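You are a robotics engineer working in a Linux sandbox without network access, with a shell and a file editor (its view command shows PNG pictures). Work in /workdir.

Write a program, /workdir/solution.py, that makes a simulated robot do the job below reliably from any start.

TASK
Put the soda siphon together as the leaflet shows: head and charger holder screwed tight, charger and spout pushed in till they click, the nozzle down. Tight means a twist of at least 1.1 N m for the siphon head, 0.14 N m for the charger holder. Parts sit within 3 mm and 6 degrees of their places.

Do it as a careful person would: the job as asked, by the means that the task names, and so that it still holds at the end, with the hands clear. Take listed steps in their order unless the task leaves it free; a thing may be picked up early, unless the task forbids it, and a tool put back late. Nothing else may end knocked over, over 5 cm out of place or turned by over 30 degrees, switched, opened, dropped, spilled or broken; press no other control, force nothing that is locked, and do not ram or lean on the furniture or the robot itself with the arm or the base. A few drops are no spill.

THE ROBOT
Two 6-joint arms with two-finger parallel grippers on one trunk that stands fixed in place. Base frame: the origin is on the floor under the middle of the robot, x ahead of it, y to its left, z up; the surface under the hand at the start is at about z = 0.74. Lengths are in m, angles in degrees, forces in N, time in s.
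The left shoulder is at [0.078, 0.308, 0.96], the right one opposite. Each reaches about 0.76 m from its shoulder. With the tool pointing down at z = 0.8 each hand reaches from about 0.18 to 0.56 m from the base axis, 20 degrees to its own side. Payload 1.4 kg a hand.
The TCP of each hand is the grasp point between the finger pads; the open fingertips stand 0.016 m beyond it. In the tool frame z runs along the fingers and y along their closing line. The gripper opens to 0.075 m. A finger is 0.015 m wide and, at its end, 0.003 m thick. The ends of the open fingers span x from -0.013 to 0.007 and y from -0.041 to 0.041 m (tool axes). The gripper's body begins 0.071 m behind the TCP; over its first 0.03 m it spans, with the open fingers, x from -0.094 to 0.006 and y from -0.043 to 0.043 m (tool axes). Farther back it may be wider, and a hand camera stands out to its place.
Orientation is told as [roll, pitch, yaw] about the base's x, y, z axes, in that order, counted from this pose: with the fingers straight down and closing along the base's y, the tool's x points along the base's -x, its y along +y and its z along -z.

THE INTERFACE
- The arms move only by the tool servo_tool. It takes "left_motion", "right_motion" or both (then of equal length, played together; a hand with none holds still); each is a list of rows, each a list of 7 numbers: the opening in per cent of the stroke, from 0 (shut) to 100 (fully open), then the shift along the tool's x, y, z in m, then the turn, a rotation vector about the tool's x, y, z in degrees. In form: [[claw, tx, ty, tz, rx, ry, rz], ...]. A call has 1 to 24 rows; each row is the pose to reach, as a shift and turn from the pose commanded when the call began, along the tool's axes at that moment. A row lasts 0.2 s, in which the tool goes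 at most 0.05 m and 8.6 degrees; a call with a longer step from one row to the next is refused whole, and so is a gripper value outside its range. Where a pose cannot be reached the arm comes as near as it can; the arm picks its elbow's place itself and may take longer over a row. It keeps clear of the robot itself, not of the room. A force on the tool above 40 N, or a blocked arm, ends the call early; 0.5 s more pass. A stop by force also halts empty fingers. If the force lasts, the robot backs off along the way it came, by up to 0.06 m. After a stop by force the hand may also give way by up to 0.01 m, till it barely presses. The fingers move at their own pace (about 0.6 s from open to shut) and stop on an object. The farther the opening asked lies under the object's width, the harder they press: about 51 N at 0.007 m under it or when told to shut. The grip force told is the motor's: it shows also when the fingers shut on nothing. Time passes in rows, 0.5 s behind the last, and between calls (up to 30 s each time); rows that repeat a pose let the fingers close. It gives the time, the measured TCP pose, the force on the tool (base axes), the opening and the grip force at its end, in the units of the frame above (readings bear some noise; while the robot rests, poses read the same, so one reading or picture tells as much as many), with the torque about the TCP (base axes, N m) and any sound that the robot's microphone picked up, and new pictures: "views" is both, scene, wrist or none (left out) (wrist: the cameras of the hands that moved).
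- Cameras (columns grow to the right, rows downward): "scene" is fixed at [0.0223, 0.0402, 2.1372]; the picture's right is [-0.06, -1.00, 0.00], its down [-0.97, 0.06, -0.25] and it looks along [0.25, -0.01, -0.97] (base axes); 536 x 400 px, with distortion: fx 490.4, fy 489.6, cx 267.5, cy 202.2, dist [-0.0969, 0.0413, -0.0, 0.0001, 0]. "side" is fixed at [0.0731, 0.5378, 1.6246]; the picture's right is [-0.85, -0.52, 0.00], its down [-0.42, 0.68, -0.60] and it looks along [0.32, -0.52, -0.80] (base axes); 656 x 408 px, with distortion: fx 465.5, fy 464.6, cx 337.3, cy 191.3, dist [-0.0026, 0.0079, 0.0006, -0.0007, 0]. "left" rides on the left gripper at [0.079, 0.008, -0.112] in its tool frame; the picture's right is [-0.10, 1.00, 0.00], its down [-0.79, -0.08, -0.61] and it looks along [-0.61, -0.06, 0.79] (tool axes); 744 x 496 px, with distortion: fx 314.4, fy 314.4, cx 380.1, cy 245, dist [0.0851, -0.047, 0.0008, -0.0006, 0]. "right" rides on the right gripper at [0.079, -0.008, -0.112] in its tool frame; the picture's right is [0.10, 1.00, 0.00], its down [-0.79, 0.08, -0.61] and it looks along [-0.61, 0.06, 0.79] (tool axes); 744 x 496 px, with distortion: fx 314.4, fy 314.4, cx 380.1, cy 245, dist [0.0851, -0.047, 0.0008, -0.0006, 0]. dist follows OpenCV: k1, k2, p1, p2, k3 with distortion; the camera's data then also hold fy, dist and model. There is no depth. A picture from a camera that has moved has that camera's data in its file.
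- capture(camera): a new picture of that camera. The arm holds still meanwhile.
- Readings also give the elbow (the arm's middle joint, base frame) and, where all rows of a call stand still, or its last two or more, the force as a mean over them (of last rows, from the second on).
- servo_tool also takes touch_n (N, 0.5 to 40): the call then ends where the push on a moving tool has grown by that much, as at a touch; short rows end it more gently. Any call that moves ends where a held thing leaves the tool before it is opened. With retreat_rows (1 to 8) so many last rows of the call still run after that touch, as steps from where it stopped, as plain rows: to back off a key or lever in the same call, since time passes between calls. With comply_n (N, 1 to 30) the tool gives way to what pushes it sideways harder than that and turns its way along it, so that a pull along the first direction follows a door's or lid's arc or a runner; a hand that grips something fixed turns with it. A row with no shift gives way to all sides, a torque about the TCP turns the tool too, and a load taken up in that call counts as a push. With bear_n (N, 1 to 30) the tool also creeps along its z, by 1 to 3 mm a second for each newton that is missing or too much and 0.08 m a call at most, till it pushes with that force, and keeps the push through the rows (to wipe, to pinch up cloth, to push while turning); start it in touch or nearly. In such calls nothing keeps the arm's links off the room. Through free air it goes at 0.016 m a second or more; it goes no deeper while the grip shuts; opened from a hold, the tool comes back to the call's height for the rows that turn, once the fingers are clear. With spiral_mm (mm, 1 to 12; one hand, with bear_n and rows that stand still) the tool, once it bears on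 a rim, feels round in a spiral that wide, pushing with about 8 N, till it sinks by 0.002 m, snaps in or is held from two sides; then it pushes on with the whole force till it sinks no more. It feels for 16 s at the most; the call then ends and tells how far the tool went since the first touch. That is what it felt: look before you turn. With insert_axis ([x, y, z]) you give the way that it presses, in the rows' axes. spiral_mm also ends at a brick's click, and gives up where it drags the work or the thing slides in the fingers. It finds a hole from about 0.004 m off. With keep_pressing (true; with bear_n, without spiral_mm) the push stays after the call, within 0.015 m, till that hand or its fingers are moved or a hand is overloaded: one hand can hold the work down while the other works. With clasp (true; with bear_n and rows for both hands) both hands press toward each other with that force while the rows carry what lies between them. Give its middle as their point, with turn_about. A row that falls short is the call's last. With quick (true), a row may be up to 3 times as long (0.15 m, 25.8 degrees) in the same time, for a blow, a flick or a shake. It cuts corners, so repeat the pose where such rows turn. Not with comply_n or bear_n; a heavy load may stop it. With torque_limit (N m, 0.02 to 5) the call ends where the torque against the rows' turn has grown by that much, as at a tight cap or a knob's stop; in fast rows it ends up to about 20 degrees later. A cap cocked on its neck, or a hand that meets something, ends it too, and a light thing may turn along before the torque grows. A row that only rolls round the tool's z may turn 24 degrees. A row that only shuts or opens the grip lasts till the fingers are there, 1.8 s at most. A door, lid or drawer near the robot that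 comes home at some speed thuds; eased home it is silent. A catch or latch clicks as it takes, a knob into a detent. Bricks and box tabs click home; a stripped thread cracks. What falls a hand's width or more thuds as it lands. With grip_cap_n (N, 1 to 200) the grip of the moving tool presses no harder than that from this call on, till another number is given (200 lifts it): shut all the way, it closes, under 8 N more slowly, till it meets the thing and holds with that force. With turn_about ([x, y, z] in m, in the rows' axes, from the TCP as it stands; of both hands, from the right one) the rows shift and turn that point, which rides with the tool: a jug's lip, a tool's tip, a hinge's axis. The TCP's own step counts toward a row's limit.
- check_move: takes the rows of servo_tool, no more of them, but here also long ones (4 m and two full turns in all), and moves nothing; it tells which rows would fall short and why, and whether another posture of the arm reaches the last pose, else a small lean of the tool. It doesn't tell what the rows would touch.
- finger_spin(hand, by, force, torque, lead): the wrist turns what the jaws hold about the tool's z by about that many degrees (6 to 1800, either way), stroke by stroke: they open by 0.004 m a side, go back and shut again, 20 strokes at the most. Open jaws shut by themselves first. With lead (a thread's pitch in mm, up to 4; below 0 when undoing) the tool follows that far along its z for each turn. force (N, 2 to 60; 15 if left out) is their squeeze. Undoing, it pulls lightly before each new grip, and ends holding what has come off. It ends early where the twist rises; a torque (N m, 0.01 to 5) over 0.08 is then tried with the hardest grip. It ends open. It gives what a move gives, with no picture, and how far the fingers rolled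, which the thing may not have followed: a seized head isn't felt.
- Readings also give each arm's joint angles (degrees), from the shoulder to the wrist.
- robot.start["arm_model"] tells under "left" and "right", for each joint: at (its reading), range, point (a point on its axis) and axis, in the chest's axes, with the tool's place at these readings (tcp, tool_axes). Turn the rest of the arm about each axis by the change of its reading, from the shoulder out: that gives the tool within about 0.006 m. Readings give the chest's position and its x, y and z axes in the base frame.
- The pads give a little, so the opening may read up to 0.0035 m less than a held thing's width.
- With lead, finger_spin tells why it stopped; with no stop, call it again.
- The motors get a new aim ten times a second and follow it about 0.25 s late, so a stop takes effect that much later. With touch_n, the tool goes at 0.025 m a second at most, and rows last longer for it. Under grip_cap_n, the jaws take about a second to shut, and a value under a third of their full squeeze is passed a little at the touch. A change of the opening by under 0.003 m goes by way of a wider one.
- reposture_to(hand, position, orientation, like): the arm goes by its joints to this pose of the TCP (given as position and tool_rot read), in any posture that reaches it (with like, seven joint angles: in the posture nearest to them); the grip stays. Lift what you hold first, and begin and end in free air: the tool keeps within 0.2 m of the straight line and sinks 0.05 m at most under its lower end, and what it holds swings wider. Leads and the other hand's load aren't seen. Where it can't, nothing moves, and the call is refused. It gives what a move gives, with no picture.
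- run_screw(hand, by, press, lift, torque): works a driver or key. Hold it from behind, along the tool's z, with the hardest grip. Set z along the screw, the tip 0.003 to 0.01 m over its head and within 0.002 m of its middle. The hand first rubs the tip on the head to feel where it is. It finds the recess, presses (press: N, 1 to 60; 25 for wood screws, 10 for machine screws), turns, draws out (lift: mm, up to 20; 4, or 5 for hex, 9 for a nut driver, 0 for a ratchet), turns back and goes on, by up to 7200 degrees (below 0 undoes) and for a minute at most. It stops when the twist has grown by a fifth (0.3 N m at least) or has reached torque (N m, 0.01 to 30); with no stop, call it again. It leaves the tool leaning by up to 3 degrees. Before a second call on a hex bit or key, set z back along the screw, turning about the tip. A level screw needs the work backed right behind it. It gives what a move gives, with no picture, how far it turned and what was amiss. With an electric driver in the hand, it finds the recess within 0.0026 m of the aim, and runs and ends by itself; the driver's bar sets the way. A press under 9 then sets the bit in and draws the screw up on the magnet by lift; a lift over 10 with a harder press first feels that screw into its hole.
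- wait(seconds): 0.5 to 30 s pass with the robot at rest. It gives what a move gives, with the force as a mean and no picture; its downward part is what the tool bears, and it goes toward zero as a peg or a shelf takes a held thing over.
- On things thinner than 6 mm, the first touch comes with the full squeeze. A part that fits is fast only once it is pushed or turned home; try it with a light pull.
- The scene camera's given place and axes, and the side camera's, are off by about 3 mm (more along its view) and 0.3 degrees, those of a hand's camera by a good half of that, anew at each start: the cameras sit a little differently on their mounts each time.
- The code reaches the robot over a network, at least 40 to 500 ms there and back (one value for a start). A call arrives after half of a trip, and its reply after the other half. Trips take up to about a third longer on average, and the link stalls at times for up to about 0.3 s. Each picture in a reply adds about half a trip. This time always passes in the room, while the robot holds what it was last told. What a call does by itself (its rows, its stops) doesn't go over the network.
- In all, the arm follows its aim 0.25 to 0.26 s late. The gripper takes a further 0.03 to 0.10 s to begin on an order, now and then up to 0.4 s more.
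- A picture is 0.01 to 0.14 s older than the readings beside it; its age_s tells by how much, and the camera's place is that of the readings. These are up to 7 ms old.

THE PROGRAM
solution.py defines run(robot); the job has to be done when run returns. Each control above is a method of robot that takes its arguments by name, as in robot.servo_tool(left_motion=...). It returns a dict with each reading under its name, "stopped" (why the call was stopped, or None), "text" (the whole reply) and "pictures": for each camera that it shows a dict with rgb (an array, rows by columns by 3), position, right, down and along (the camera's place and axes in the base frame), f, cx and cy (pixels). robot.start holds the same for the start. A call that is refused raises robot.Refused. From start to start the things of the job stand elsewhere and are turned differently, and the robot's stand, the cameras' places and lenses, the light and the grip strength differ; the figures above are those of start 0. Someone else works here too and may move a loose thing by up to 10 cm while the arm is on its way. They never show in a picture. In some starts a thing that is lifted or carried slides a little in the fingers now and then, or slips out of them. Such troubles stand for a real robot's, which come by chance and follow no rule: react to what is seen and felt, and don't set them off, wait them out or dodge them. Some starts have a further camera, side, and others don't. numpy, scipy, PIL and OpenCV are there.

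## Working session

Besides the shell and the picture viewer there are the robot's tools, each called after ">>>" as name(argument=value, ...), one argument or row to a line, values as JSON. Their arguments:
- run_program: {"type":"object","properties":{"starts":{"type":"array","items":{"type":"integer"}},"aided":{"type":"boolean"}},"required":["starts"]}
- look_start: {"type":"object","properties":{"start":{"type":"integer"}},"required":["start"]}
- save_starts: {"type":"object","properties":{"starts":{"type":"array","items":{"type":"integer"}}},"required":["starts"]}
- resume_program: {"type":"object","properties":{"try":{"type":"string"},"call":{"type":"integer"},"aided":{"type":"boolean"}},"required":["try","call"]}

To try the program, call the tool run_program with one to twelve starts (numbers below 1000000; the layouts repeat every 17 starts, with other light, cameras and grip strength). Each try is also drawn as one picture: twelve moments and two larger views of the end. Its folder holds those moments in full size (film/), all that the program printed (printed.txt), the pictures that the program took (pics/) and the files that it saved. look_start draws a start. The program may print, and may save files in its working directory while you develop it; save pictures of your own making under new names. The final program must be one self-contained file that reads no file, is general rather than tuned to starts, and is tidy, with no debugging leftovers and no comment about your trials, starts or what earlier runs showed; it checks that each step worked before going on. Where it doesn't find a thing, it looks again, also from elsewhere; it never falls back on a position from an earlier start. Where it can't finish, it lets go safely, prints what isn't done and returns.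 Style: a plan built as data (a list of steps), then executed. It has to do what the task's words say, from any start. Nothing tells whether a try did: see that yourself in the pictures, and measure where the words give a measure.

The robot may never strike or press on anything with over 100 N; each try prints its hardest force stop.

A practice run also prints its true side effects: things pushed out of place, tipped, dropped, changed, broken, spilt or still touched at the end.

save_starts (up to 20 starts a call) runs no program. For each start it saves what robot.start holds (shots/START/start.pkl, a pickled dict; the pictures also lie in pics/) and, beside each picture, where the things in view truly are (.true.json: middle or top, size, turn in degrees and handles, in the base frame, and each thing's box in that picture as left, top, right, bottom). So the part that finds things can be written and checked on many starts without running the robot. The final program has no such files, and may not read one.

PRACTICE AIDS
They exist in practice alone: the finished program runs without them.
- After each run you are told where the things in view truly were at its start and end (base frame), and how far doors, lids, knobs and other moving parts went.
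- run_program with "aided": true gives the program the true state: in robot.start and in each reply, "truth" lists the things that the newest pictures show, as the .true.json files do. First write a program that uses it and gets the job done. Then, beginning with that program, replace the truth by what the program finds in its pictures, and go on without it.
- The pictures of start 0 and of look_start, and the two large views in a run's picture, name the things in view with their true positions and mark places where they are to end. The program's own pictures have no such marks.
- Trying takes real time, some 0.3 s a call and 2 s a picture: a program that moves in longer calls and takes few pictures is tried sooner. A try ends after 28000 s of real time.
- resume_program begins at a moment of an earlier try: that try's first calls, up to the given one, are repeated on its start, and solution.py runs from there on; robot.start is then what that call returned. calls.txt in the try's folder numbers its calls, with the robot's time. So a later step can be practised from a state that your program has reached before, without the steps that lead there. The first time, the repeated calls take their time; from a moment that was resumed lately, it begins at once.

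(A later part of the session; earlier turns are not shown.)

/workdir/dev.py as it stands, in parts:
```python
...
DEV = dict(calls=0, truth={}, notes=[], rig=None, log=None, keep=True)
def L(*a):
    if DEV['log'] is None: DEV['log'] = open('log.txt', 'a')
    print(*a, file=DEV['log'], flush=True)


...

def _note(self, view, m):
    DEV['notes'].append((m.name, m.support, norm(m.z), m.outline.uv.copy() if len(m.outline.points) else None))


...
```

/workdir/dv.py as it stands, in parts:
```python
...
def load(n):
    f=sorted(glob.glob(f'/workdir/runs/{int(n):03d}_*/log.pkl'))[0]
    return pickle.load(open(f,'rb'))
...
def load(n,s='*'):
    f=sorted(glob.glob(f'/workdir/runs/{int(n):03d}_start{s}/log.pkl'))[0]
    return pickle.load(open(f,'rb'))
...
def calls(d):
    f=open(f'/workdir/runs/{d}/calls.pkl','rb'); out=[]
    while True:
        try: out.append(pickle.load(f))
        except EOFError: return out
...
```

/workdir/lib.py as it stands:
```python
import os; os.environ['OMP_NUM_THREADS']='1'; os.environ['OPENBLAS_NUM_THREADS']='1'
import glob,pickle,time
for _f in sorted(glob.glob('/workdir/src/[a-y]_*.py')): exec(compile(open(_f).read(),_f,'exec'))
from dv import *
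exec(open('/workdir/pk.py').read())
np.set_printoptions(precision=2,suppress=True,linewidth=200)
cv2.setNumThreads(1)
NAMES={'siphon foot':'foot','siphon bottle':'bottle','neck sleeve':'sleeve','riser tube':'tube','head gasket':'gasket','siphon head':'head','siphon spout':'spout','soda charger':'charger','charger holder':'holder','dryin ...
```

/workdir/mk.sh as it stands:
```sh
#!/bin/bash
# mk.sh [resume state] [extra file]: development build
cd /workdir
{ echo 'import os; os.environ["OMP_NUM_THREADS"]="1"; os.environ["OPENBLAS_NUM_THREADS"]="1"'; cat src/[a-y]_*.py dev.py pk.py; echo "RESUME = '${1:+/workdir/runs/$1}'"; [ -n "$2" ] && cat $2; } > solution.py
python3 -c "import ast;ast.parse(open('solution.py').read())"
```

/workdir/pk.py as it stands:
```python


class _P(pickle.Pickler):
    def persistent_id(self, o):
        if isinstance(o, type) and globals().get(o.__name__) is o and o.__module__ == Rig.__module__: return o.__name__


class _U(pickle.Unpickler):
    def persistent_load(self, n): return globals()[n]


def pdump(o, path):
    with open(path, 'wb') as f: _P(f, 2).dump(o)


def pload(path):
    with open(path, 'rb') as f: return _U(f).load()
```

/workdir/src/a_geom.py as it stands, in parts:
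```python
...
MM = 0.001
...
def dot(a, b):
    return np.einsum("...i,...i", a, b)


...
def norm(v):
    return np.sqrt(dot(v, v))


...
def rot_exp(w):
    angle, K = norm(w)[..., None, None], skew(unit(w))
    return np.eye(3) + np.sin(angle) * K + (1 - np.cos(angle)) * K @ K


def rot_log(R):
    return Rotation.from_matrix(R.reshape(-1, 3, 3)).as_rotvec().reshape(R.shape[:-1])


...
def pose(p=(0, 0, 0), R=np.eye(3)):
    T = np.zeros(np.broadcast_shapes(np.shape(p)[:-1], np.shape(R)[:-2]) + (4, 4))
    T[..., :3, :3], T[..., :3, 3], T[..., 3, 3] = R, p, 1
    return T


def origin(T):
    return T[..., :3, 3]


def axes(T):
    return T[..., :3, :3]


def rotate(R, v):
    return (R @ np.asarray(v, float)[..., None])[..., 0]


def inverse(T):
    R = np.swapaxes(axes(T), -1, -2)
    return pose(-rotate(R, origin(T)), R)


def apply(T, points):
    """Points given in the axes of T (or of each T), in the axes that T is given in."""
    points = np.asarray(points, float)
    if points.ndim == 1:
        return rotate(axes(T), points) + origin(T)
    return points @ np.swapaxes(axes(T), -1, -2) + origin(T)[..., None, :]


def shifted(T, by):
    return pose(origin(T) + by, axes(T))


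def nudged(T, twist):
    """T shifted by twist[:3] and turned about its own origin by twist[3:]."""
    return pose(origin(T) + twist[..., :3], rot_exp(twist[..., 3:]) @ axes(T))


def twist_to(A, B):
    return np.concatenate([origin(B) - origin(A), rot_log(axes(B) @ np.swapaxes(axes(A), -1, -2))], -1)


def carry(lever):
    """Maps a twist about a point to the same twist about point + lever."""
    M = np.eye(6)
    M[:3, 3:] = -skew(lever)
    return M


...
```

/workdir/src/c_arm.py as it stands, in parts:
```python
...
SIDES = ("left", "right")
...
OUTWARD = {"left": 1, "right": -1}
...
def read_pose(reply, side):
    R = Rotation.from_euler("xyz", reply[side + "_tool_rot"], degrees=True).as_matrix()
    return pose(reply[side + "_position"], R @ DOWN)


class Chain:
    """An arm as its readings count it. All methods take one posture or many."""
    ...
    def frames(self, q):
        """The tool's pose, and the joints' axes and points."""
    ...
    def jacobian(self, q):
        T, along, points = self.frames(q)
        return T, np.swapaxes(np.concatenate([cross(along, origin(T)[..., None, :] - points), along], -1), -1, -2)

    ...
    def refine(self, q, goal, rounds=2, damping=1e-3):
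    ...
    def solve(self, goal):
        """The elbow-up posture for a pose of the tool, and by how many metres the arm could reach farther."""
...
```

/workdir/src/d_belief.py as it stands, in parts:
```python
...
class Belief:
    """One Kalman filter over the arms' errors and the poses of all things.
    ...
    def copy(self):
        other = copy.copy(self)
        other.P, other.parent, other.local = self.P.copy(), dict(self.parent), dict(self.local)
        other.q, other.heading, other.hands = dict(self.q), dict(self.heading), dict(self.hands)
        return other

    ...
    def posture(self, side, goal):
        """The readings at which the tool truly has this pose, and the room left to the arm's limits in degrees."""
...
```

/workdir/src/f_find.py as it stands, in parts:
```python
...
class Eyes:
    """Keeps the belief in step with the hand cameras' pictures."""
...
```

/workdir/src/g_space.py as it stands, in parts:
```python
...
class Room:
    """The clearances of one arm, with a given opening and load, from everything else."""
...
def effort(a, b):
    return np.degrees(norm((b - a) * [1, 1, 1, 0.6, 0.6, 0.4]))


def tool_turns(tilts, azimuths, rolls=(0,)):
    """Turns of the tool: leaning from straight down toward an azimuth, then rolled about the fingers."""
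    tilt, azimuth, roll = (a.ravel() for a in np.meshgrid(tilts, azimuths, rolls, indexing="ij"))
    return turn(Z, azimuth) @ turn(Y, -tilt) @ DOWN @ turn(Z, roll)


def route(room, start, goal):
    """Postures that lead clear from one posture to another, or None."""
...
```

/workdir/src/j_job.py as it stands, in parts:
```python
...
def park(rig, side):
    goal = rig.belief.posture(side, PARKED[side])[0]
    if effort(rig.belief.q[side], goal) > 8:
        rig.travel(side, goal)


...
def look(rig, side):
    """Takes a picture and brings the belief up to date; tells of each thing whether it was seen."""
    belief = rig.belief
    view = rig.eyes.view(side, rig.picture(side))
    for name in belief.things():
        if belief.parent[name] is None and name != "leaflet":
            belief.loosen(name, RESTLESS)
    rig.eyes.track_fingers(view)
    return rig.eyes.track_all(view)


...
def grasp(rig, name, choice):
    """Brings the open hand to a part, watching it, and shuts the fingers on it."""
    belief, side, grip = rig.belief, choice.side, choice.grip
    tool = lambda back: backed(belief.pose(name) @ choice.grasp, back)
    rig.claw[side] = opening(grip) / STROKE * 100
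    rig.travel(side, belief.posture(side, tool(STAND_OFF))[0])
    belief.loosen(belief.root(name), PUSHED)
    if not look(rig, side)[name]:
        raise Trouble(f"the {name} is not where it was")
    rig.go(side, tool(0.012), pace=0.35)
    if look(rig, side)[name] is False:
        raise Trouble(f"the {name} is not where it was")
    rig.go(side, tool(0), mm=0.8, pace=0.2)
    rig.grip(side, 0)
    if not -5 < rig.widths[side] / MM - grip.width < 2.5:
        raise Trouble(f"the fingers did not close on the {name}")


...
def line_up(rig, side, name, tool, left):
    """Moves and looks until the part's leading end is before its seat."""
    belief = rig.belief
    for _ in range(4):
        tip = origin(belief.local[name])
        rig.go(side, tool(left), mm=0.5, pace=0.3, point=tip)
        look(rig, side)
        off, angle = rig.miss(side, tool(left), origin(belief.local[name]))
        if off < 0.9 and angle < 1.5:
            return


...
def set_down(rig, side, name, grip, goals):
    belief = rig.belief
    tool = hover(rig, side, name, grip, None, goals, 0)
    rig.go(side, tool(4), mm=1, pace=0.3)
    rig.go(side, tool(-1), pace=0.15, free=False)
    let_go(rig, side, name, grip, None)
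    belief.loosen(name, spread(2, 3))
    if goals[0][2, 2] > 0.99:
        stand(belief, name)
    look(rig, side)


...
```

View /workdir/v/p.png

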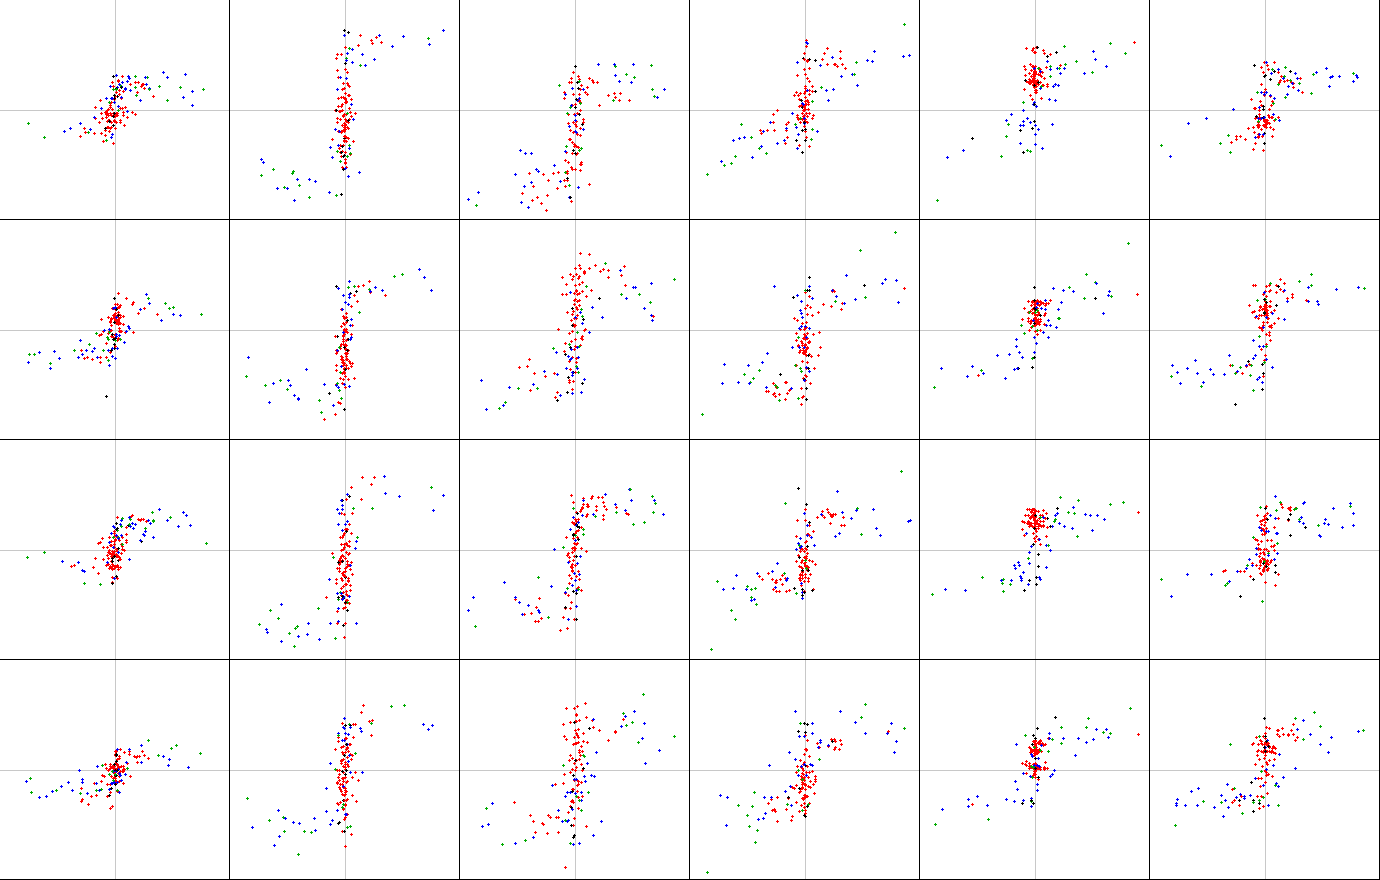

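```bash
cd /workdir && cat > src/h_motion.py <<'E'


# ---------------------------------------------------------------- moving

STROKE = 0.075


class Trouble(Exception):
    """A step did not go as planned."""


class Drive:
    """The command of an arm's joints. They stick: a moving joint trails its command by middle +- band."""

    def __init__(self, q):
        self.command, self.known = q, True
        self.trail = np.radians([[0, 0.35], [-0.1, 0.95], [-0.15, 0.8], [0, 0.62], [0, 0.6], [0, 0.55]])
        self.P = np.tile(np.diag(np.radians([0.25, 0.15]) ** 2), (6, 1, 1))
        self.heading = np.zeros(6)

    def edge(self, heading):
        return self.trail[:, 0] + heading * self.trail[:, 1]

    def lead(self, q, change):
        """How far the command must run ahead for the joints to go on from q by this change."""
        heading, lag = np.sign(change), self.command - q
        edge = self.edge(heading)
        taken_up = (heading == self.heading) & ((lag - edge) * heading > -0.5 * self.trail[:, 1])
        known = np.where(taken_up | ((lag - edge) * heading > 0), lag, edge - heading * np.radians(0.1))
        lead = edge + (known - edge) * np.exp(-np.abs(change) / np.radians(2))
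        return np.where(np.abs(change) > np.radians(0.02), lead, lag)

    def learn(self, before, q):
        """Takes in where the joints came to rest after a move in free air."""
        moved, lag = np.abs(q - before) > np.radians(0.12), self.command - q
        self.heading = np.where(moved, np.sign(q - before), self.heading)
        if not self.known:
            self.command, self.known = q + np.where(moved, self.edge(self.heading), np.clip(lag, self.edge(-1), self.edge(1))), True
            self.P[:, 0, 0] += np.radians(0.25) ** 2
            return
        self.P += np.diag(np.radians([0.025, 0.012]) ** 2) * min(1 + effort(before, q), 30)
        H = np.c_[np.ones(6), self.heading] * moved[:, None]
        PH = rotate(self.P, H)
        gain = PH / (dot(H, PH) + np.radians(0.15) ** 2)[:, None]
        self.trail += gain * np.clip(lag - self.edge(self.heading), -0.015, 0.015)[:, None]
        self.trail[:, 1] = np.clip(self.trail[:, 1], np.radians(0.15), np.radians(1.8))
        self.P -= gain[:, :, None] * PH[:, None, :]

    def lose(self, q):
        """The robot has changed the command by itself."""
        self.command, self.known, self.heading = q + self.trail[:, 0], False, np.zeros(6)


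class Rig:
    """The robot with what is known of it, and its moves in true poses."""

    def __init__(self, robot):
        self.robot = robot
        self.chains = {side: Chain(robot.start, side) for side in SIDES}
        self.belief, self.widths = Belief(self.chains), {}
        self.eyes = Eyes(self.belief, self.widths, {})
        self.claw = {side: 100.0 for side in SIDES}
        self.read(robot.start)
        self.drives = {side: Drive(self.belief.q[side]) for side in SIDES}

    def read(self, reply):
        self.reply = reply
        for side in SIDES:
            self.belief.moved(side, self.chains[side].read(reply))
            self.widths[side] = reply[side + "_width"]

    def call(self, name, **arguments):
        reply = getattr(self.robot, name)(**arguments)
        if "clock" in reply:
            self.read(reply)
        return reply

    def picture(self, side):
        return self.call("capture", camera=side)["pictures"][side]

    def force(self, side):
        return np.array(self.reply.get(side + "_mean force", self.reply[side + "_force"]), float)

    def commands(self, side, path, pace):
        """Joint commands, one to a row, that take the arm along a path of postures in spite of its sticking."""
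        chain, drive = self.chains[side], copy.copy(self.drives[side])
        last, rows = self.belief.q[side], []
        for corner in path:
            change = corner - last
            dense = chain.frames(last + np.linspace(0, 1, 9)[:, None] * change)[0]
            steps = twist_to(dense[:-1], dense[1:])
            size = 8 * max(norm(steps[:, :3]).max() / 0.04, np.degrees(norm(steps[:, 3:]).max()) / 7)
            count = int(max(size, effort(last, corner) / 8) / pace) + 1
            part = last + np.arange(1, count + 1)[:, None] / count * change + drive.lead(last, change)
            first = twist_to(*chain.frames(np.array([drive.command, part[0]]))[0])
            if norm(first[:3]) > 0.047 or np.degrees(norm(first[3:])) > 8.1:
                rows += list(np.linspace(drive.command, part[0], 4)[1:-1])
            rows += list(part)
            last, drive.command, drive.heading = corner, part[-1], np.sign(change)
        return np.array(rows)

    def rows(self, side, commands):
        now, *poses = self.chains[side].frames(np.vstack([self.drives[side].command, commands]))[0]
        steps = inverse(now) @ np.array(poses)
        return np.c_[np.full(len(steps), self.claw[side]), origin(steps), np.degrees(rot_log(axes(steps)))].tolist()

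    def play(self, commands, **options):
        """Sends equally many commands to one arm or both; False if the call fell short."""
        for i in range(0, len(next(iter(commands.values()))), 24):
            motions = {side + "_motion": self.rows(side, rows[i:i + 24]) for side, rows in commands.items()}
            reply = self.call("servo_tool", **motions, **options)
            done = not reply["stopped"] and "out of reach" not in reply["text"]
            for side, rows in commands.items():
                self.drives[side].command = rows[i:i + 24][-1]
                if not done or "bear_n" in options:
                    self.drives[side].lose(self.belief.q[side])
            if not done:
                return False
        return True

    def follow(self, side, path, pace=0.8, free=True, rest=2, **options):
        """Runs along a path of postures. In free air the joints' lag is learnt from the readings."""
        path = np.vstack([self.belief.q[side], path])
        commands = self.commands(side, path[1:], pace)
        done = self.play({side: np.vstack([commands] + [commands[-1]] * rest)}, **options)
        if done and free and rest:
            self.drives[side].learn(path[-2], self.belief.q[side])
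        return done

    def miss(self, side, goal, point=(0, 0, 0)):
        """How far a point of the tool is from where it would be at the goal, and the tool's turn, in mm and degrees."""
        now = self.belief.pose(side)
        return (apply(now, point) - apply(goal, point)) / MM, np.degrees(norm(twist_to(now, goal)[3:]))

    def line(self, side, goal, step=0.03):
        """Postures on the straight way of the tool to a pose."""
        now = self.belief.pose(side)
        twist = twist_to(now, goal)
        count = int(max(norm(twist[:3]) / step, np.degrees(norm(twist[3:])) / 15)) + 1
        path, room = self.belief.posture(side, nudged(now, twist * np.arange(1, count + 1)[:, None] / count))
        if room.min() < -1.5:
            raise Trouble(f"the {side} hand cannot reach its goal")
        return path

    def go(self, side, goal, pace=0.5, **options):
        """Straight to a pose."""
        return self.follow(side, self.line(side, goal), pace, **options)

    def trim(self, side, goal, mm, point=(0, 0, 0), loose=Z, tries=6):
        """Small moves until a point of the tool is within mm of its place; along loose, twice that will do.
        As long as the tool's turn is good enough, the wrist is left as it is."""
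        for _ in range(tries):
            off, angle = self.miss(side, goal, point)
            if norm(off - 0.5 * dot(off, loose) * loose) < mm and angle < 1.0:
                return True
            if angle > 0.8:
                self.go(side, goal, 0.3)
                continue
            q = self.belief.q[side]
            T, J = self.chains[side].jacobian(q)
            reach = (carry(rotate(axes(T), point)) @ J)[:3, :3]
            change = -np.linalg.solve(reach, off * MM)
            change[norm(reach.T) * np.abs(change) < 0.35 * mm * MM] = 0
            self.follow(side, q + np.r_[change, 0, 0, 0], 0.3, rest=1)
        return False

    def travel(self, side, goal, pace=0.8):
        """Through free air to a posture."""
        for _ in range(3):
            path = route(Room(self.belief, self.widths, side), self.belief.q[side], goal)
            if path is None:
                break
            for i, corner in enumerate(path, 1):
                if not self.follow(side, corner, pace, rest=2 * (i == len(path))):
                    break
            else:
                return
        raise Trouble(f"the {side} arm finds no free way")

    def grip(self, side, width, **options):
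        """Sets the opening; 0 shuts the fingers on what is between them."""
        self.claw[side] = float(np.clip(width / STROKE * 100, 0, 100))
        return self.play({side: np.array([self.drives[side].command] * 2)}, **options)
E
python3 - <<'E'
s=open('dev.py').read()
s=s.replace("def _note(self","""def _trim(self, side, goal, mm, point=(0, 0, 0), *a, **kw):
    c = DEV['calls']
    r = _trim0(self, side, goal, mm, point, *a, **kw)
    off, angle = self.miss(side, goal, point)
    L(f"   trim {r} in {DEV['calls'] - c} miss {off} {angle:.1f}deg")
    return r


_trim0, Rig.trim = Rig.trim, _trim


def _note(self""")
open('dev.py','w').write(s)
s=open('src/j_job.py').read()
s=s.replace("    rig.go(side, tool(0), mm=0.8, pace=0.2)\n","    rig.go(side, tool(0), pace=0.2)\n    rig.trim(side, tool(0), 0.9, loose=0 * Z, tries=3)\n")
s=s.replace("        rig.go(side, tool(left), mm=0.5, pace=0.3, point=tip)\n","        rig.trim(side, tool(left), 0.5, tip)\n")
s=s.replace("    belief = rig.belief\n    for _ in range(4):\n        tip","    belief = rig.belief\n    rig.go(side, tool(left), pace=0.3)\n    for _ in range(4):\n        tip")
s=s.replace("if off < 0.9 and angle < 1.5","if norm(off * [1, 1, 0.4]) < 0.9 and angle < 1.5")
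s=s.replace("rig.go(side, tool(4), mm=1, pace=0.3)","rig.go(side, tool(4), pace=0.3)")
open('src/j_job.py','w').write(s)
E
cat > x1.py <<'E'
def steps(rig):
    rng=np.random.default_rng(1)
    for side in SIDES: park(rig,side)
    for side in SIDES:
      for i in range(8):
        T=pose((rng.uniform(.3,.42),rng.uniform(.05,.2)*OUTWARD[side],rng.uniform(0.96,1.0)),tool_turns([rng.uniform(20,40)],[-OUTWARD[side]*rng.uniform(0,60)])[0])
        rig.travel(side,rig.belief.posture(side,shifted(T,0.02*Z))[0])
        rig.go(side,T,0.3); rig.trim(side,T,0.5,(0,0,0.04))
        T=shifted(T,rng.normal(0,0.8,3)*MM); rig.trim(side,T,0.5,(0,0,0.04))
        L('descent'); rig.go(side,shifted(T,-0.01*Z),0.12)
      park(rig,side)
PLAN=[(steps,)]
E
./mk.sh "" x1.py
```

```text
(no output)
```

>>> run_program(
  starts=[9],
  aided=true,
)

```text
start 9: the program ran to its end; ended at 226 s after 177 calls; force stops 0; side effects: none; picture: runs/010_start9/film.png
truly, at the start (base frame, m): siphon foot middle [0.353, -0.092, 0.751], turned -178.0 degrees; siphon bottle middle [0.427, 0.233, 0.822], turned 85.0 degrees; neck sleeve middle [0.356, 0.059, 0.768], turned 2.0 degrees; riser tube middle [0.474, 0.074, 0.75], turned 96.0 degrees; head gasket middle [0.452, 0.011, 0.743], turned -97.0 degrees; siphon head middle [0.501, -0.13, 0.774], turned -139.0 degrees; siphon spout middle [0.392, -0.32, 0.778], turned -90.0 degrees; soda charger middle [0.494, -0.406, 0.772], turned 161.0 degrees; charger holder middle [0.327, -0.415, 0.777], turned 116.0 degrees; ice block middle [0.31, 0.47, 0.757], turned -96.0 degrees; drying block middle [0.39, -0.27, 0.76], turned -90.0 degrees; gold strainer lid middle [0.415, 0.43, 0.764], turned -90.0 degrees; ice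 dish middle [0.31, 0.5, 0.744], turned -90.0 degrees; ice block middle [0.31, 0.53, 0.757], turned -82.0 degrees; gold shaker tin middle [0.415, 0.535, 0.795], turned -90.0 degrees; gold shaker cap middle [0.51, 0.43, 0.751], turned -90.0 degrees
truly, at the end (base frame, m): siphon foot middle [0.353, -0.092, 0.751], turned -178.0 degrees; siphon bottle middle [0.427, 0.233, 0.822], turned 85.0 degrees; neck sleeve middle [0.356, 0.059, 0.768], turned 2.0 degrees; riser tube middle [0.474, 0.074, 0.75], turned 96.0 degrees; head gasket middle [0.452, 0.011, 0.743], turned -97.0 degrees; siphon head middle [0.501, -0.13, 0.774], turned -139.0 degrees; siphon spout middle [0.392, -0.32, 0.778], turned -90.0 degrees; soda charger middle [0.494, -0.406, 0.772], turned 161.0 degrees; charger holder middle [0.327, -0.415, 0.777], turned 116.0 degrees; ice block middle [0.31, 0.47, 0.757], turned -96.0 degrees; drying block middle [0.39, -0.27, 0.76], turned -90.0 degrees; gold strainer lid middle [0.415, 0.43, 0.764], turned -90.0 degrees; ice dish middle [0.31, 0.5, 0.744], turned -90.0 degrees; ice block middle [0.31, 0.53, 0.757], turned -82.0 degrees; gold shaker tin middle [0.415, 0.535, 0.795], turned -90.0 degrees; garnish tin middle [0.295, -0.59, 0.752], turned -90.0 degrees
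```

```bash
cd /workdir && grep -E "trim|go miss" runs/010_start9/log.txt | sed 's/   *//; s/miss//; s/  */ /g' | tr '\n' '|' | sed 's/|go/\ngo/g' | paste - - | cut -c1-200
```

```text
go [-1. 0.2 -0.9] 0.3deg|trim True in 2 [-0.2 0.1 -0.5] 0.2deg|trim True in 1 [-0. -0.2 0. ] 0.3deg	go [ 2.4 -0.1 0.2] 0.2deg
go [ 1.5 -0.2 1.3] 0.2deg|trim True in 1 [0.4 0.2 0.1] 0.2deg|trim False in 6 [-0.4 0.9 -2.4] 0.3deg	go [-0.8 0.4 -1.8] 0.2deg
go [ 1.4 -0.9 1. ] 0.2deg|trim True in 3 [0.2 0.1 0.3] 0.4deg|trim True in 4 [ 0. 0.5 -0.1] 0.4deg	go [1.1 1.3 0.3] 0.1deg
go [ 0.6 -1. -1.7] 0.2deg|trim True in 3 [-0. 0.3 -0.7] 0.3deg|trim True in 5 [-0.2 0.3 -0.3] 0.5deg	go [0. 0.8 3.3] 0.6deg
go [ 0.7 0.5 -0.4] 0.3deg|trim True in 3 [ 0.2 0. -0.9] 0.5deg|trim True in 5 [-0.2 0. -0.4] 0.6deg	go [ 0.6 -0.1 0.8] 0.4deg
go [-0.2 -1.2 -0.2] 0.2deg|trim True in 4 [-0.1 0. -0.2] 0.4deg|trim True in 0 [-0.2 -0. 0.2] 0.4deg	go [-1.3 0.3 -0.8] 0.4deg
go [ 0.8 0.3 -0.6] 0.6deg	go [ 0.5 -0. -2.2] 0.4deg|trim False in 6 [-0.4 0.7 -0.9] 0.3deg|trim True in 0 [ 0. 0. -0.] 0.3deg
go [-0.1 -0.2 1.1] 0.1deg	go [ 1.3 -0.6 2.3] 0.4deg|trim True in 5 [-0.3 -0.2 -0.3] 0.4deg|trim True in 3 [ 0.3 0.3 -0.4] 0.5deg
go [-0.4 0.3 1.9] 0.3deg	go [1.5 0.1 0.6] 0.3deg|trim False in 6 [ 0.2 -1.8 -2.4] 0.4deg|trim True in 5 [ 0.4 0.2 -0.3] 0.6deg
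go [-0.2 -0.9 2.8] 0.3deg	go [-0.3 -0.2 2.2] 0.2deg|trim True in 1 [0.2 0.1 0.2] 0.4deg|trim True in 2 [ 0.3 -0.2 0.6] 0.4deg
go [-0.2 -1.8 -0.2] 0.3deg	go [-0.5 -1.3 0.8] 0.2deg|trim True in 5 [-0.2 -0.1 0.3] 0.4deg
go [-0.5 -1.6 -1.1] 0.3deg|trim False in 6 [-0.5 -1.8 -1.1] 0.3deg	go [-0.7 0.6 -0.9] 0.5deg
go [-0.9 0.3 -0.9] 0.1deg|trim False in 6 [-0.8 1.3 -0.7] 0.5deg|trim False in 6 [-1. -1. -1.2] 0.6deg	go [-0.5 -1.4 0.4] 0.5deg
go [ 0.7 -0.4 -0.1] 0.1deg|trim False in 6 [-1.6 -0.5 -1.7] 0.1deg|trim True in 2 [-0.1 -0. 0.1] 0.3deg	go [0.1 0.3 3.1] 0.3deg
go [-1.5 -0.5 1.4] 0.4deg|trim False in 6 [ 0.4 0.2 -0.1] 0.2deg|trim False in 6 [-0.1 -0.6 -2.2] 0.4deg	go [-1.1 -0.8 0.2] 0.3deg
go [-0.7 0.9 -2.2] 0.3deg|trim True in 4 [0.1 0.1 0.2] 0.5deg|trim True in 1 [ 0.1 0.2 -0.1] 0.4deg	go [1.2 0.8 3.6] 0.2deg
go [-0.8 -1.1 2.2] 0.2deg|trim False in 6 [-1. 0.2 0.5] 0.3deg|trim False in 6 [ 0.3 -0. 0.2] 0.5deg	go [-1.3 0.2 1.9] 0.1deg|
```

```bash
cd /workdir && cat > an22.py <<'E'
from lib import *
import sys
d='010_start9'; side='right'
st=pickle.load(open(f'shots/9/start.pkl','rb')); C=calls(d); ch=Chain(st,side)
T=read_pose(st,side); Q=[];QC=[];N=[]
for n,name,kw,o,q in C:
    rows=kw.get(side+'_motion')
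    if rows: T=T@pose(rows[-1][1:4],rot_exp(np.radians(rows[-1][4:])))
    q=q[side]; Q.append(q);QC.append(ch.refine(q,T,6)); N.append((n,len(rows or [])))
Q,QC=np.degrees(Q),np.degrees(QC)
for i in range(108,150): print(N[i],' | '.join(f'{QC[i,j]-QC[i-1,j]:6.2f} {QC[i,j]-Q[i-1,j]:6.2f}>{Q[i,j]-Q[i-1,j]:6.2f} ={QC[i,j]-Q[i,j]:5.2f}' for j in range(3)),'|',(Q[i,3:]-Q[i-1,3:]))
E
python3 an22.py
```

```text
(109, 2)  -0.09  -0.66> -0.13 =-0.52 |  -0.24  -1.20> -0.01 =-1.19 |   0.13   0.88>  0.05 = 0.83 | [-0.03 -0.01 -0.02]
(110, 2)  -0.00  -0.52> -0.21 =-0.31 |  -0.21  -1.40> -0.54 =-0.86 |   0.10   0.93>  0.15 = 0.78 | [ 0.   -0.06  0.03]
(111, 3)   0.54   0.23>  0.19 = 0.04 |   1.79   0.93>  0.40 = 0.53 |  -2.13  -1.34> -0.10 =-1.25 | [ 0.29 -0.26 -0.56]
(112, 5)   0.18   0.22>  0.10 = 0.12 |   0.46   0.99>  0.47 = 0.52 |   3.69   2.44>  1.86 = 0.59 | [-2.38 -0.65 -0.43]
(113, 6)  -1.15  -1.04> -0.60 =-0.43 |   9.49  10.01>  9.15 = 0.87 | -19.14 -18.55>-17.42 =-1.13 | [17.08 -1.97  4.79]
(114, 5)  -0.36  -0.79> -0.26 =-0.54 |   0.52   1.38>  0.47 = 0.92 |   6.00   4.87>  4.50 = 0.36 | [-5.01 -0.07  0.21]
(115, 2)  -0.13  -0.67> -0.08 =-0.59 |  -1.46  -0.54> -0.09 =-0.46 |  -1.53  -1.17>  0.05 =-1.22 | [-0.1  -0.03  0.17]
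(116, 2)  -0.09  -0.68> -0.28 =-0.40 |  -0.09  -0.55>  0.03 =-0.58 |  -0.06  -1.28> -0.04 =-1.23 | [0.01 0.01 0.01]
(117, 2)   0.64   0.24>  0.18 = 0.06 |   0.00  -0.57> -0.06 =-0.51 |   0.00  -1.23> -0.02 =-1.22 | [-0.05 -0.05 -0.04]
(118, 2)   0.24   0.31>  0.17 = 0.14 |  -0.03  -0.55>  0.01 =-0.55 |   1.66   0.44>  0.08 = 0.37 | [-0.02  0.1   0.06]
(119, 2)   0.13   0.27>  0.31 =-0.04 |  -0.02  -0.57> -0.03 =-0.55 |   0.00   0.37>  0.02 = 0.34 | [-0.02 -0.04  0.27]
(120, 2)  -0.56  -0.60> -0.27 =-0.33 |  -0.04  -0.59>  0.06 =-0.65 |  -0.00   0.34> -0.02 = 0.37 | [ 0.04 -0.04  0.04]
(121, 2)  -0.11  -0.44> -0.13 =-0.31 |   1.66   1.01>  0.43 = 0.58 |  -1.51  -1.14> -0.13 =-1.01 | [-0.28 -0.01 -0.02]
(122, 2)  -0.00  -0.31> -0.02 =-0.29 |  -1.50  -0.92> -0.04 =-0.88 |   1.78   0.77>  0.12 = 0.65 | [-0.09 -0.   -0.02]
(123, 2)   0.31   0.02>  0.09 =-0.07 |  -0.34  -1.22> -0.04 =-1.18 |   0.27   0.92> -0.00 = 0.92 | [0.04 0.04 0.07]
(124, 2)  -0.26  -0.32> -0.05 =-0.28 |  -0.23  -1.41> -0.37 =-1.04 |   0.21   1.13>  0.19 = 0.94 | [-0.04  0.   -0.  ]
(125, 2)  -0.00  -0.28> -0.08 =-0.20 |  -0.05  -1.09> -0.19 =-0.90 |   0.09   1.03>  0.42 = 0.61 | [-0.03 -0.05 -0.1 ]
(126, 2)   0.26   0.06>  0.24 =-0.18 |   1.58   0.68>  0.12 = 0.55 |  -1.85  -1.24> -0.12 =-1.12 | [ 0.09 -0.03  0.07]
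(127, 5)   0.33   0.15>  0.09 = 0.06 |   0.56   1.11>  0.58 = 0.53 |   3.29   2.17>  1.41 = 0.76 | [-1.64  0.39 -0.12]
(128, 7)   1.01   1.07>  0.83 = 0.24 |   5.45   5.98>  5.32 = 0.67 | -17.07 -16.31>-15.39 =-0.92 | [  0.79 -10.7  -23.06]
(129, 5)   0.22   0.46>  0.11 = 0.36 |   0.09   0.76>  0.12 = 0.64 |   6.26   5.34>  4.66 = 0.68 | [-4.43 -0.1   0.1 ]
(130, 2)   0.09   0.45>  0.15 = 0.30 |  -1.54  -0.90> -0.15 =-0.75 |   0.10   0.78>  0.55 = 0.23 | [-0.25 -0.03 -0.03]
(131, 2)  -0.55  -0.25> -0.24 =-0.01 |  -0.21  -0.96>  0.02 =-0.99 |  -1.37  -1.14> -0.16 =-0.98 | [0.1  0.02 0.06]
(132, 2)  -0.09  -0.10> -0.03 =-0.07 |  -0.15  -1.14> -0.03 =-1.11 |  -0.16  -1.14> -0.55 =-0.59 | [-0.01 -0.02  0.02]
(133, 2)  -0.05  -0.12>  0.10 =-0.22 |  -0.11  -1.22> -0.15 =-1.07 |   1.46   0.88>  0.07 = 0.81 | [-0.03  0.01 -0.01]
(134, 2)  -0.13  -0.35> -0.12 =-0.23 |   0.00  -1.07>  0.02 =-1.09 |   0.31   1.12>  0.03 = 1.10 | [-0.03 -0.09 -0.02]
(135, 2)  -0.06  -0.28>  0.01 =-0.30 |  -0.04  -1.13> -0.15 =-0.98 |   0.27   1.36>  0.76 = 0.60 | [-0.04  0.04  0.04]
(136, 2)  -0.11  -0.41> -0.07 =-0.34 |   1.60   0.61>  0.08 = 0.53 |  -1.84  -1.24> -0.19 =-1.05 | [0.13 0.01 0.03]
(137, 2)  -0.04  -0.39> -0.04 =-0.35 |   0.08   0.61>  0.06 = 0.55 |  -0.39  -1.44> -0.39 =-1.04 | [-0.    0.01 -0.05]
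(138, 5)   0.53   0.19>  0.33 =-0.14 |   0.39   0.93>  0.24 = 0.70 |   3.32   2.27>  1.46 = 0.81 | [-1.65  0.16 -0.06]
(139, 6)   3.16   3.02>  2.78 = 0.23 | -15.41 -14.71>-13.89 =-0.82 |  13.53  14.34> 13.53 = 0.81 | [-4.68  9.19 10.74]
(140, 5)   0.22   0.45>  0.40 = 0.05 |   1.94   1.12>  0.51 = 0.62 |   4.28   5.09>  3.95 = 1.15 | [-3.83  0.71  0.44]
(141, 2)  -0.23  -0.18> -0.19 = 0.00 |   0.70   1.32>  1.07 = 0.25 |  -2.27  -1.13> -0.59 =-0.54 | [-0.21  0.07 -0.01]
(142, 2)  -0.13  -0.13>  0.03 =-0.16 |  -1.61  -1.36> -0.42 =-0.94 |   1.75   1.20>  0.20 = 1.00 | [-0.44 -0.02 -0.04]
(143, 2)  -0.14  -0.30> -0.06 =-0.23 |  -0.46  -1.40> -0.73 =-0.67 |   0.56   1.57>  0.94 = 0.63 | [-0.23 -0.02  0.09]
(144, 2)  -0.09  -0.33>  0.00 =-0.33 |   1.20   0.53>  0.00 = 0.53 |  -1.37  -0.74> -0.06 =-0.68 | [0.07 0.   0.  ]
(145, 2)  -0.09  -0.41> -0.07 =-0.34 |   0.15   0.68>  0.03 = 0.65 |  -0.06  -0.75> -0.04 =-0.71 | [0.02 0.01 0.02]
(146, 2)   0.00  -0.34> -0.01 =-0.33 |   0.13   0.79>  0.17 = 0.61 |  -0.13  -0.83>  0.03 =-0.86 | [-0.28  0.02 -0.02]
(147, 2)  -0.06  -0.39> -0.04 =-0.35 |  -1.61  -1.00> -0.17 =-0.82 |   1.82   0.95>  0.31 = 0.65 | [-0.15  0.   -0.03]
(148, 2)  -0.00  -0.35> -0.01 =-0.34 |  -0.26  -1.08> -0.04 =-1.04 |   0.00   0.65> -0.02 = 0.67 | [ 0.04 -0.01 -0.01]
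(149, 2)  -0.00  -0.34> -0.09 =-0.24 |  -0.17  -1.21> -0.51 =-0.69 |   0.00   0.67>  0.21 = 0.45 | [-0.04 -0.05  0.  ]
(150, 2)   0.37   0.13>  0.21 =-0.08 |   1.47   0.78>  0.19 = 0.59 |  -1.32  -0.86> -0.09 =-0.78 | [ 0.11  0.01 -0.02]
```

```bash
cd /workdir && python3 - <<'E'
s=open('src/h_motion.py').read()
a=s.index("    def trim("); b=s.index("    def travel(")
s=s[:a]+'''    def trim(self, side, goal, mm, point=(0, 0, 0), loose=Z, tries=4):
        """Until a point of the tool is within mm of its place; along loose, three times that will do.
        Shoulder and elbow cannot creep, so they rise a little and come down again with a bettered command."""
        drive = self.drives[side]
        for _ in range(tries):
            off, angle = self.miss(side, goal, point)
            if norm(off - dot(off, loose) * loose * 2 / 3) < mm and angle < 1.2:
                return True
            q = self.belief.q[side]
            T, J = self.chains[side].jacobian(q)
            reach = (carry(rotate(axes(T), point)) @ J)[:3]
            change = np.r_[np.linalg.solve(reach[:, :3], -off * MM), 0, 0, 0]
            if angle > 0.9:
                change = self.belief.posture(side, goal)[0] - q
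            down = -np.sign(reach[2]) * [0, 1, 1, 0, 0, 0]
            lead = np.where(down == 0, drive.lead(q, change), np.where(drive.heading == down, drive.command - q, drive.edge(down)))
            end = q + change + lead
            up = np.where(down == 0, end, q + change - down * RUN_UP + drive.edge(-down))
            self.play({side: np.array([up, up, end - down * RUN_UP * 0.4, end, end, end])})
            drive.learn(np.where(down == 0, q, q + change - down * RUN_UP), self.belief.q[side])
        return False

'''+s[b:]
s=s.replace("STROKE = 0.075\n","STROKE = 0.075\nRUN_UP = np.radians(0.9)\n")
open('src/h_motion.py','w').write(s)
E
sed -i 's/rig.go(side,shifted(T,-0.01\*Z),0.12)/rig.go(side,shifted(T,-0.007*Z),0.12)/' x1.py; ./mk.sh "" x1.py
```

```text
(no output)
```

>>> run_program(
  starts=[9],
  aided=true,
)

```text
start 9: the program ran to its end; ended at 308 s after 169 calls; force stops 0; side effects: none; picture: runs/011_start9/film.png
truly, at the start (base frame, m): siphon foot middle [0.353, -0.092, 0.751], turned -178.0 degrees; siphon bottle middle [0.427, 0.233, 0.822], turned 85.0 degrees; neck sleeve middle [0.356, 0.059, 0.768], turned 2.0 degrees; riser tube middle [0.474, 0.074, 0.75], turned 96.0 degrees; head gasket middle [0.452, 0.011, 0.743], turned -97.0 degrees; siphon head middle [0.501, -0.13, 0.774], turned -139.0 degrees; siphon spout middle [0.392, -0.32, 0.778], turned -90.0 degrees; soda charger middle [0.494, -0.406, 0.772], turned 161.0 degrees; charger holder middle [0.327, -0.415, 0.777], turned 116.0 degrees; ice block middle [0.31, 0.47, 0.757], turned -96.0 degrees; drying block middle [0.39, -0.27, 0.76], turned -90.0 degrees; gold strainer lid middle [0.415, 0.43, 0.764], turned -90.0 degrees;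 ice dish middle [0.31, 0.5, 0.744], turned -90.0 degrees; ice block middle [0.31, 0.53, 0.757], turned -82.0 degrees; gold shaker tin middle [0.415, 0.535, 0.795], turned -90.0 degrees; gold shaker cap middle [0.51, 0.43, 0.751], turned -90.0 degrees
truly, at the end (base frame, m): siphon foot middle [0.353, -0.092, 0.751], turned -178.0 degrees; siphon bottle middle [0.427, 0.233, 0.822], turned 85.0 degrees; neck sleeve middle [0.356, 0.059, 0.768], turned 2.0 degrees; riser tube middle [0.474, 0.074, 0.75], turned 96.0 degrees; head gasket middle [0.452, 0.011, 0.743], turned -97.0 degrees; siphon head middle [0.501, -0.13, 0.774], turned -139.0 degrees; siphon spout middle [0.392, -0.32, 0.778], turned -90.0 degrees; soda charger middle [0.494, -0.406, 0.772], turned 161.0 degrees; charger holder middle [0.327, -0.415, 0.777], turned 116.0 degrees; ice block middle [0.31, 0.47, 0.757], turned -96.0 degrees; drying block middle [0.39, -0.27, 0.76], turned -90.0 degrees; gold strainer lid middle [0.415, 0.43, 0.764], turned -90.0 degrees; ice dish middle [0.31, 0.5, 0.744], turned -90.0 degrees; ice block middle [0.31, 0.53, 0.757], turned -82.0 degrees; gold shaker tin middle [0.415, 0.535, 0.795], turned -90.0 degrees; garnish tin middle [0.295, -0.59, 0.752], turned -90.0 degrees
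```

```bash
cd /workdir && grep -E "trim|go miss" runs/011_start9/log.txt | sed 's/   *//; s/miss//; s/  */ /g' | tr '\n' '|' | sed 's/|go/\ngo/g' | paste - - | cut -c1-200; sed -i "s/010_start9/011_start9/; s/range(108,150)/range(85,115)/" an22.py; python3 an22.py
```

```text
go [-0.1 1.3 -0.7] 0.1deg|trim False in 4 [ 1.4 -0.2 1.7] 0.8deg|trim False in 4 [ 0.2 -1.1 0.7] 0.5deg	go [-2.9 -0.5 -1.8] 1.0deg
go [ 0.5 1. -0.1] 0.5deg|trim False in 4 [ 0.9 -2.5 3.3] 0.9deg|trim True in 3 [ 0. 0.2 -0.3] 0.2deg	go [-0.6 -0.1 2.4] 0.2deg
go [-0.7 1. -1.7] 0.4deg|trim False in 4 [-1.2 1.8 -1.9] 0.4deg|trim False in 4 [ 3.2 -1.9 3.5] 0.7deg	go [ 0.2 -0.7 1.4] 0.0deg
go [-0.5 0.3 0.3] 0.3deg|trim True in 2 [ 0.4 -0.1 -0.5] 0.5deg|trim False in 4 [2.2 0.4 0.6] 0.4deg	go [ 0.6 0.9 -0. ] 0.3deg
go [-0.8 -0.8 -2.4] 0.4deg|trim False in 4 [-1.5 2. -3.3] 0.5deg|trim False in 4 [-1. -0.8 -0.6] 0.6deg	go [-1.6 -0.2 -1.3] 0.6deg
go [-0.4 0. 0.5] 0.1deg|trim False in 4 [-0.6 2.1 -1.7] 0.4deg|trim False in 4 [-2.3 0.8 -1.9] 0.5deg	go [0.3 0.3 0.6] 0.2deg
go [ 0.8 -0.5 0.6] 0.2deg|trim False in 4 [-2.1 1.6 -3.6] 0.4deg|trim False in 4 [ 2.5 -0.7 0.7] 0.6deg	go [-2.8 1.7 -3. ] 0.8deg
go [-1.4 -1. 0. ] 0.3deg|trim False in 4 [-0.2 1. -1.8] 0.6deg|trim True in 3 [0.3 0.1 1.2] 0.7deg	go [ 0.3 -0.6 -0.6] 0.3deg
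go [1.7 0.4 0.5] 0.3deg|trim False in 4 [0.3 0.5 0.9] 0.4deg|trim True in 1 [-0.1 -0.2 1.2] 0.3deg	go [-0.2 0.1 -0.8] 0.4deg
go [ 1.5 -1.2 3.3] 0.7deg|trim True in 1 [-0.2 0.2 0.3] 0.3deg|trim False in 4 [1.4 1.3 4. ] 1.1deg	go [1.2 0.6 1.1] 0.5deg
go [0.3 0.8 0.9] 0.2deg|trim True in 3 [ 0.1 -0.3 -0.6] 0.6deg|trim False in 4 [-0.5 0.5 1.3] 0.9deg	go [-2.3 -0.6 0.7] 0.1deg
go [-1.4 0.5 -1.5] 0.5deg|trim False in 4 [-2.5 -2.3 -1.9] 1.2deg|trim False in 4 [2.1 1.1 0.1] 0.4deg	go [-0.4 -0.2 0.4] 0.2deg
go [-0.8 0.5 1.1] 0.2deg|trim False in 4 [-1.4 -1.1 0. ] 0.3deg|trim False in 4 [0.7 1.4 2.6] 0.6deg	go [-2.2 -1. -1. ] 0.5deg
go [ 0.4 -0.5 0.7] 0.1deg|trim False in 4 [ 2.3 -2.2 1.2] 1.0deg|trim False in 4 [-0.9 -0.6 0.1] 0.1deg	go [-1. -0.8 -0.9] 0.6deg
go [-0.9 -0.3 -0.3] 0.1deg|trim False in 4 [1. 1.3 1.2] 0.6deg|trim False in 4 [-3. -1.3 -7.2] 0.6deg	go [-2.1 -0.9 0.1] 0.5deg
go [-0.3 -2. 0.7] 0.4deg|trim False in 4 [-0.5 -0.6 -0.1] 0.2deg|trim False in 4 [1.1 0.6 0.3] 0.3deg	go [ 0.1 -1.1 0.9] 0.3deg|
(86, 0)   0.00  -0.82>  0.00 =-0.82 |   0.00   0.33>  0.00 = 0.33 |   0.00  -0.58>  0.00 =-0.58 | [0. 0. 0.]
(87, 0)   0.00  -0.82>  0.02 =-0.84 |  -0.00   0.33> -0.00 = 0.33 |   0.00  -0.58>  0.00 =-0.58 | [ 0.   -0.   -0.07]
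(88, 14)  47.47  46.63> 46.35 = 0.27 |  11.51  11.84> 11.17 = 0.67 |  -6.15  -6.74> -5.76 =-0.97 | [-30.76 -12.83  -7.6 ]
(89, 5)   0.50   0.77>  0.44 = 0.33 |  -1.36  -0.69> -0.12 =-0.57 |   5.82   4.84>  4.37 = 0.47 | [-5.26  0.33  0.43]
(90, 6)   0.10   0.42>  0.01 = 0.42 |  -0.28  -0.85> -0.66 =-0.19 |   0.35   0.81> -0.31 = 1.13 | [ 0.   -0.07 -0.01]
(91, 6)   0.05   0.47>  0.41 = 0.06 |   0.37   0.18> -0.60 = 0.78 |   0.54   1.66>  0.79 = 0.87 | [0.14 0.33 0.64]
(92, 6)  -1.12  -1.06> -0.61 =-0.46 |   1.00   1.79>  1.23 = 0.55 |  -0.31   0.57> -0.22 = 0.79 | [0.35 0.07 0.01]
(93, 6)   0.73   0.28>  0.11 = 0.17 |   0.07   0.63>  0.16 = 0.47 |  -0.43   0.36> -0.69 = 1.05 | [ 0.15 -0.12 -0.06]
(94, 6)   0.04   0.21>  0.03 = 0.18 |   0.24   0.71> -0.05 = 0.76 |  -0.05   1.00>  0.06 = 0.94 | [-0.07 -0.05 -0.04]
(95, 5)  -0.00   0.18>  0.08 = 0.10 |  -0.01   0.75>  0.28 = 0.46 |   1.95   2.88>  1.77 = 1.11 | [-1.87  0.   -0.23]
(96, 4) -11.01 -10.91>-10.90 =-0.01 |  -2.04  -1.58> -0.69 =-0.90 |  -2.63  -1.51> -1.22 =-0.29 | [ 6.16 -2.4  -7.71]
(97, 5)   0.91   0.90>  0.74 = 0.15 |  -0.06  -0.96> -0.46 =-0.50 |   5.89   5.60>  4.38 = 1.22 | [-4.79 -0.31  0.37]
(98, 6)   0.34   0.49>  0.22 = 0.28 |   1.43   0.93>  0.30 = 0.63 |   0.15   1.38>  0.39 = 0.98 | [-0.21 -0.28 -0.03]
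(99, 6)   0.03   0.30>  0.01 = 0.29 |  -0.10   0.53> -0.08 = 0.61 |   0.19   1.18>  0.57 = 0.61 | [-0.2  -0.12  0.01]
(100, 6)  -0.53  -0.24> -0.32 = 0.07 |  -0.15   0.46> -0.49 = 0.95 |  -0.18   0.43>  0.15 = 0.28 | [-0.11 -0.1  -0.05]
(101, 6)  -0.13  -0.06>  0.19 =-0.25 |   0.19   1.14>  0.49 = 0.64 |  -0.23   0.04> -0.16 = 0.20 | [-0.    0.04  0.06]
(102, 6)   0.30   0.05>  0.13 =-0.08 |  -0.23   0.42> -0.71 = 1.13 |  -0.09   0.11> -0.34 = 0.45 | [-0.1  -0.01  0.02]
(103, 5)  -0.00  -0.08> -0.04 =-0.04 |   0.77   1.90>  0.91 = 0.99 |   1.34   1.80>  1.27 = 0.53 | [-1.48  0.06  0.03]
(104, 12)   7.62   7.58>  7.12 = 0.46 | -11.86 -10.87>-10.12 =-0.74 |   1.97   2.50>  1.61 = 0.89 | [ 4.73 32.22 49.37]
(105, 5)   0.40   0.85>  0.54 = 0.31 |   0.01  -0.74> -0.05 =-0.69 |   4.54   5.42>  4.58 = 0.84 | [-4.25  0.9   0.66]
(106, 6)  -0.40  -0.09> -0.07 =-0.02 |   1.49   0.81>  0.35 = 0.46 |   0.14   0.98>  0.39 = 0.59 | [-0.33  0.39  0.3 ]
(107, 6)   0.42   0.40>  0.03 = 0.37 |  -0.50  -0.05> -0.36 = 0.32 |   0.10   0.69> -0.24 = 0.93 | [-0.1   0.   -0.01]
(108, 6)   0.15   0.51>  0.09 = 0.43 |  -0.28   0.03> -0.18 = 0.21 |   0.40   1.33>  0.43 = 0.90 | [-0.02 -0.04 -0.03]
(109, 6)  -0.51  -0.08> -0.24 = 0.16 |  -0.05   0.16> -0.36 = 0.52 |  -0.05   0.84>  0.41 = 0.43 | [-0.07  0.02  0.04]
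(110, 6)  -0.09   0.07> -0.05 = 0.12 |   0.25   0.77>  0.55 = 0.22 |  -0.39   0.04> -0.89 = 0.93 | [ 0.02  0.   -0.05]
(111, 6)  -0.03   0.09>  0.00 = 0.08 |  -0.19   0.02> -0.35 = 0.38 |   0.44   1.37>  0.68 = 0.69 | [ 0.01 -0.01  0.02]
(112, 6)  -0.04   0.04>  0.13 =-0.09 |   0.07   0.44> -0.26 = 0.71 |  -0.21   0.48> -0.16 = 0.64 | [0.   0.09 0.06]
(113, 4)  -0.41  -0.50> -0.21 =-0.29 |   0.81   1.52>  0.56 = 0.96 |   0.91   1.54>  1.01 = 0.53 | [-0.7  -0.55 -0.64]
(114, 6)  -0.93  -1.22> -0.90 =-0.32 |   9.64  10.60>  9.71 = 0.89 | -18.08 -17.54>-15.93 =-1.61 | [14.92 -2.41  4.18]
(115, 4)  -0.03  -0.35>  0.06 =-0.42 |   0.49   1.37>  0.69 = 0.68 |   5.48   3.87>  3.44 = 0.44 | [-3.76 -0.38  0.58]
```

```bash
cd /workdir && python3 - <<'E'
s=open('src/h_motion.py').read()
a=s.index("    def trim("); b=s.index("    def travel(")
s=s[:a]+'''    def trim(self, side, goal, mm, point=(0, 0, 0), loose=Z, tries=6):
        """Small moves until a point of the tool is within mm of its place, or within 2.5 mm along loose.
        Shoulder and elbow can only jump, so the wrist does the finest part."""
        for _ in range(tries):
            off, angle = self.miss(side, goal, point)
            across = np.eye(3) - np.outer(loose, loose)
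            if abs(off @ loose) > 2.5 or angle > 1.5:
                self.go(side, goal, 0.15)
                continue
            if norm(across @ off) < mm:
                return True
            q = self.belief.q[side]
            T, J = self.chains[side].jacobian(q)
            reach = across @ (carry(rotate(axes(T), point)) @ J)[:3, 3:5]
            change = np.linalg.solve(reach.T @ reach + 0.03 ** 2 * np.eye(2), -reach.T @ off * MM)
            if np.degrees(norm(change)) > 1.2:
                self.go(side, goal, 0.15)
                continue
            change[norm(reach.T) * np.abs(change) < 0.4 * mm * MM] = 0
            self.follow(side, q + np.r_[0, 0, 0, change, 0], 0.3)
        return False

'''+s[b:]
s=s.replace("RUN_UP = np.radians(0.9)\n","")
open('src/h_motion.py','w').write(s)
E
./mk.sh "" x1.py
```

```text
(no output)
```

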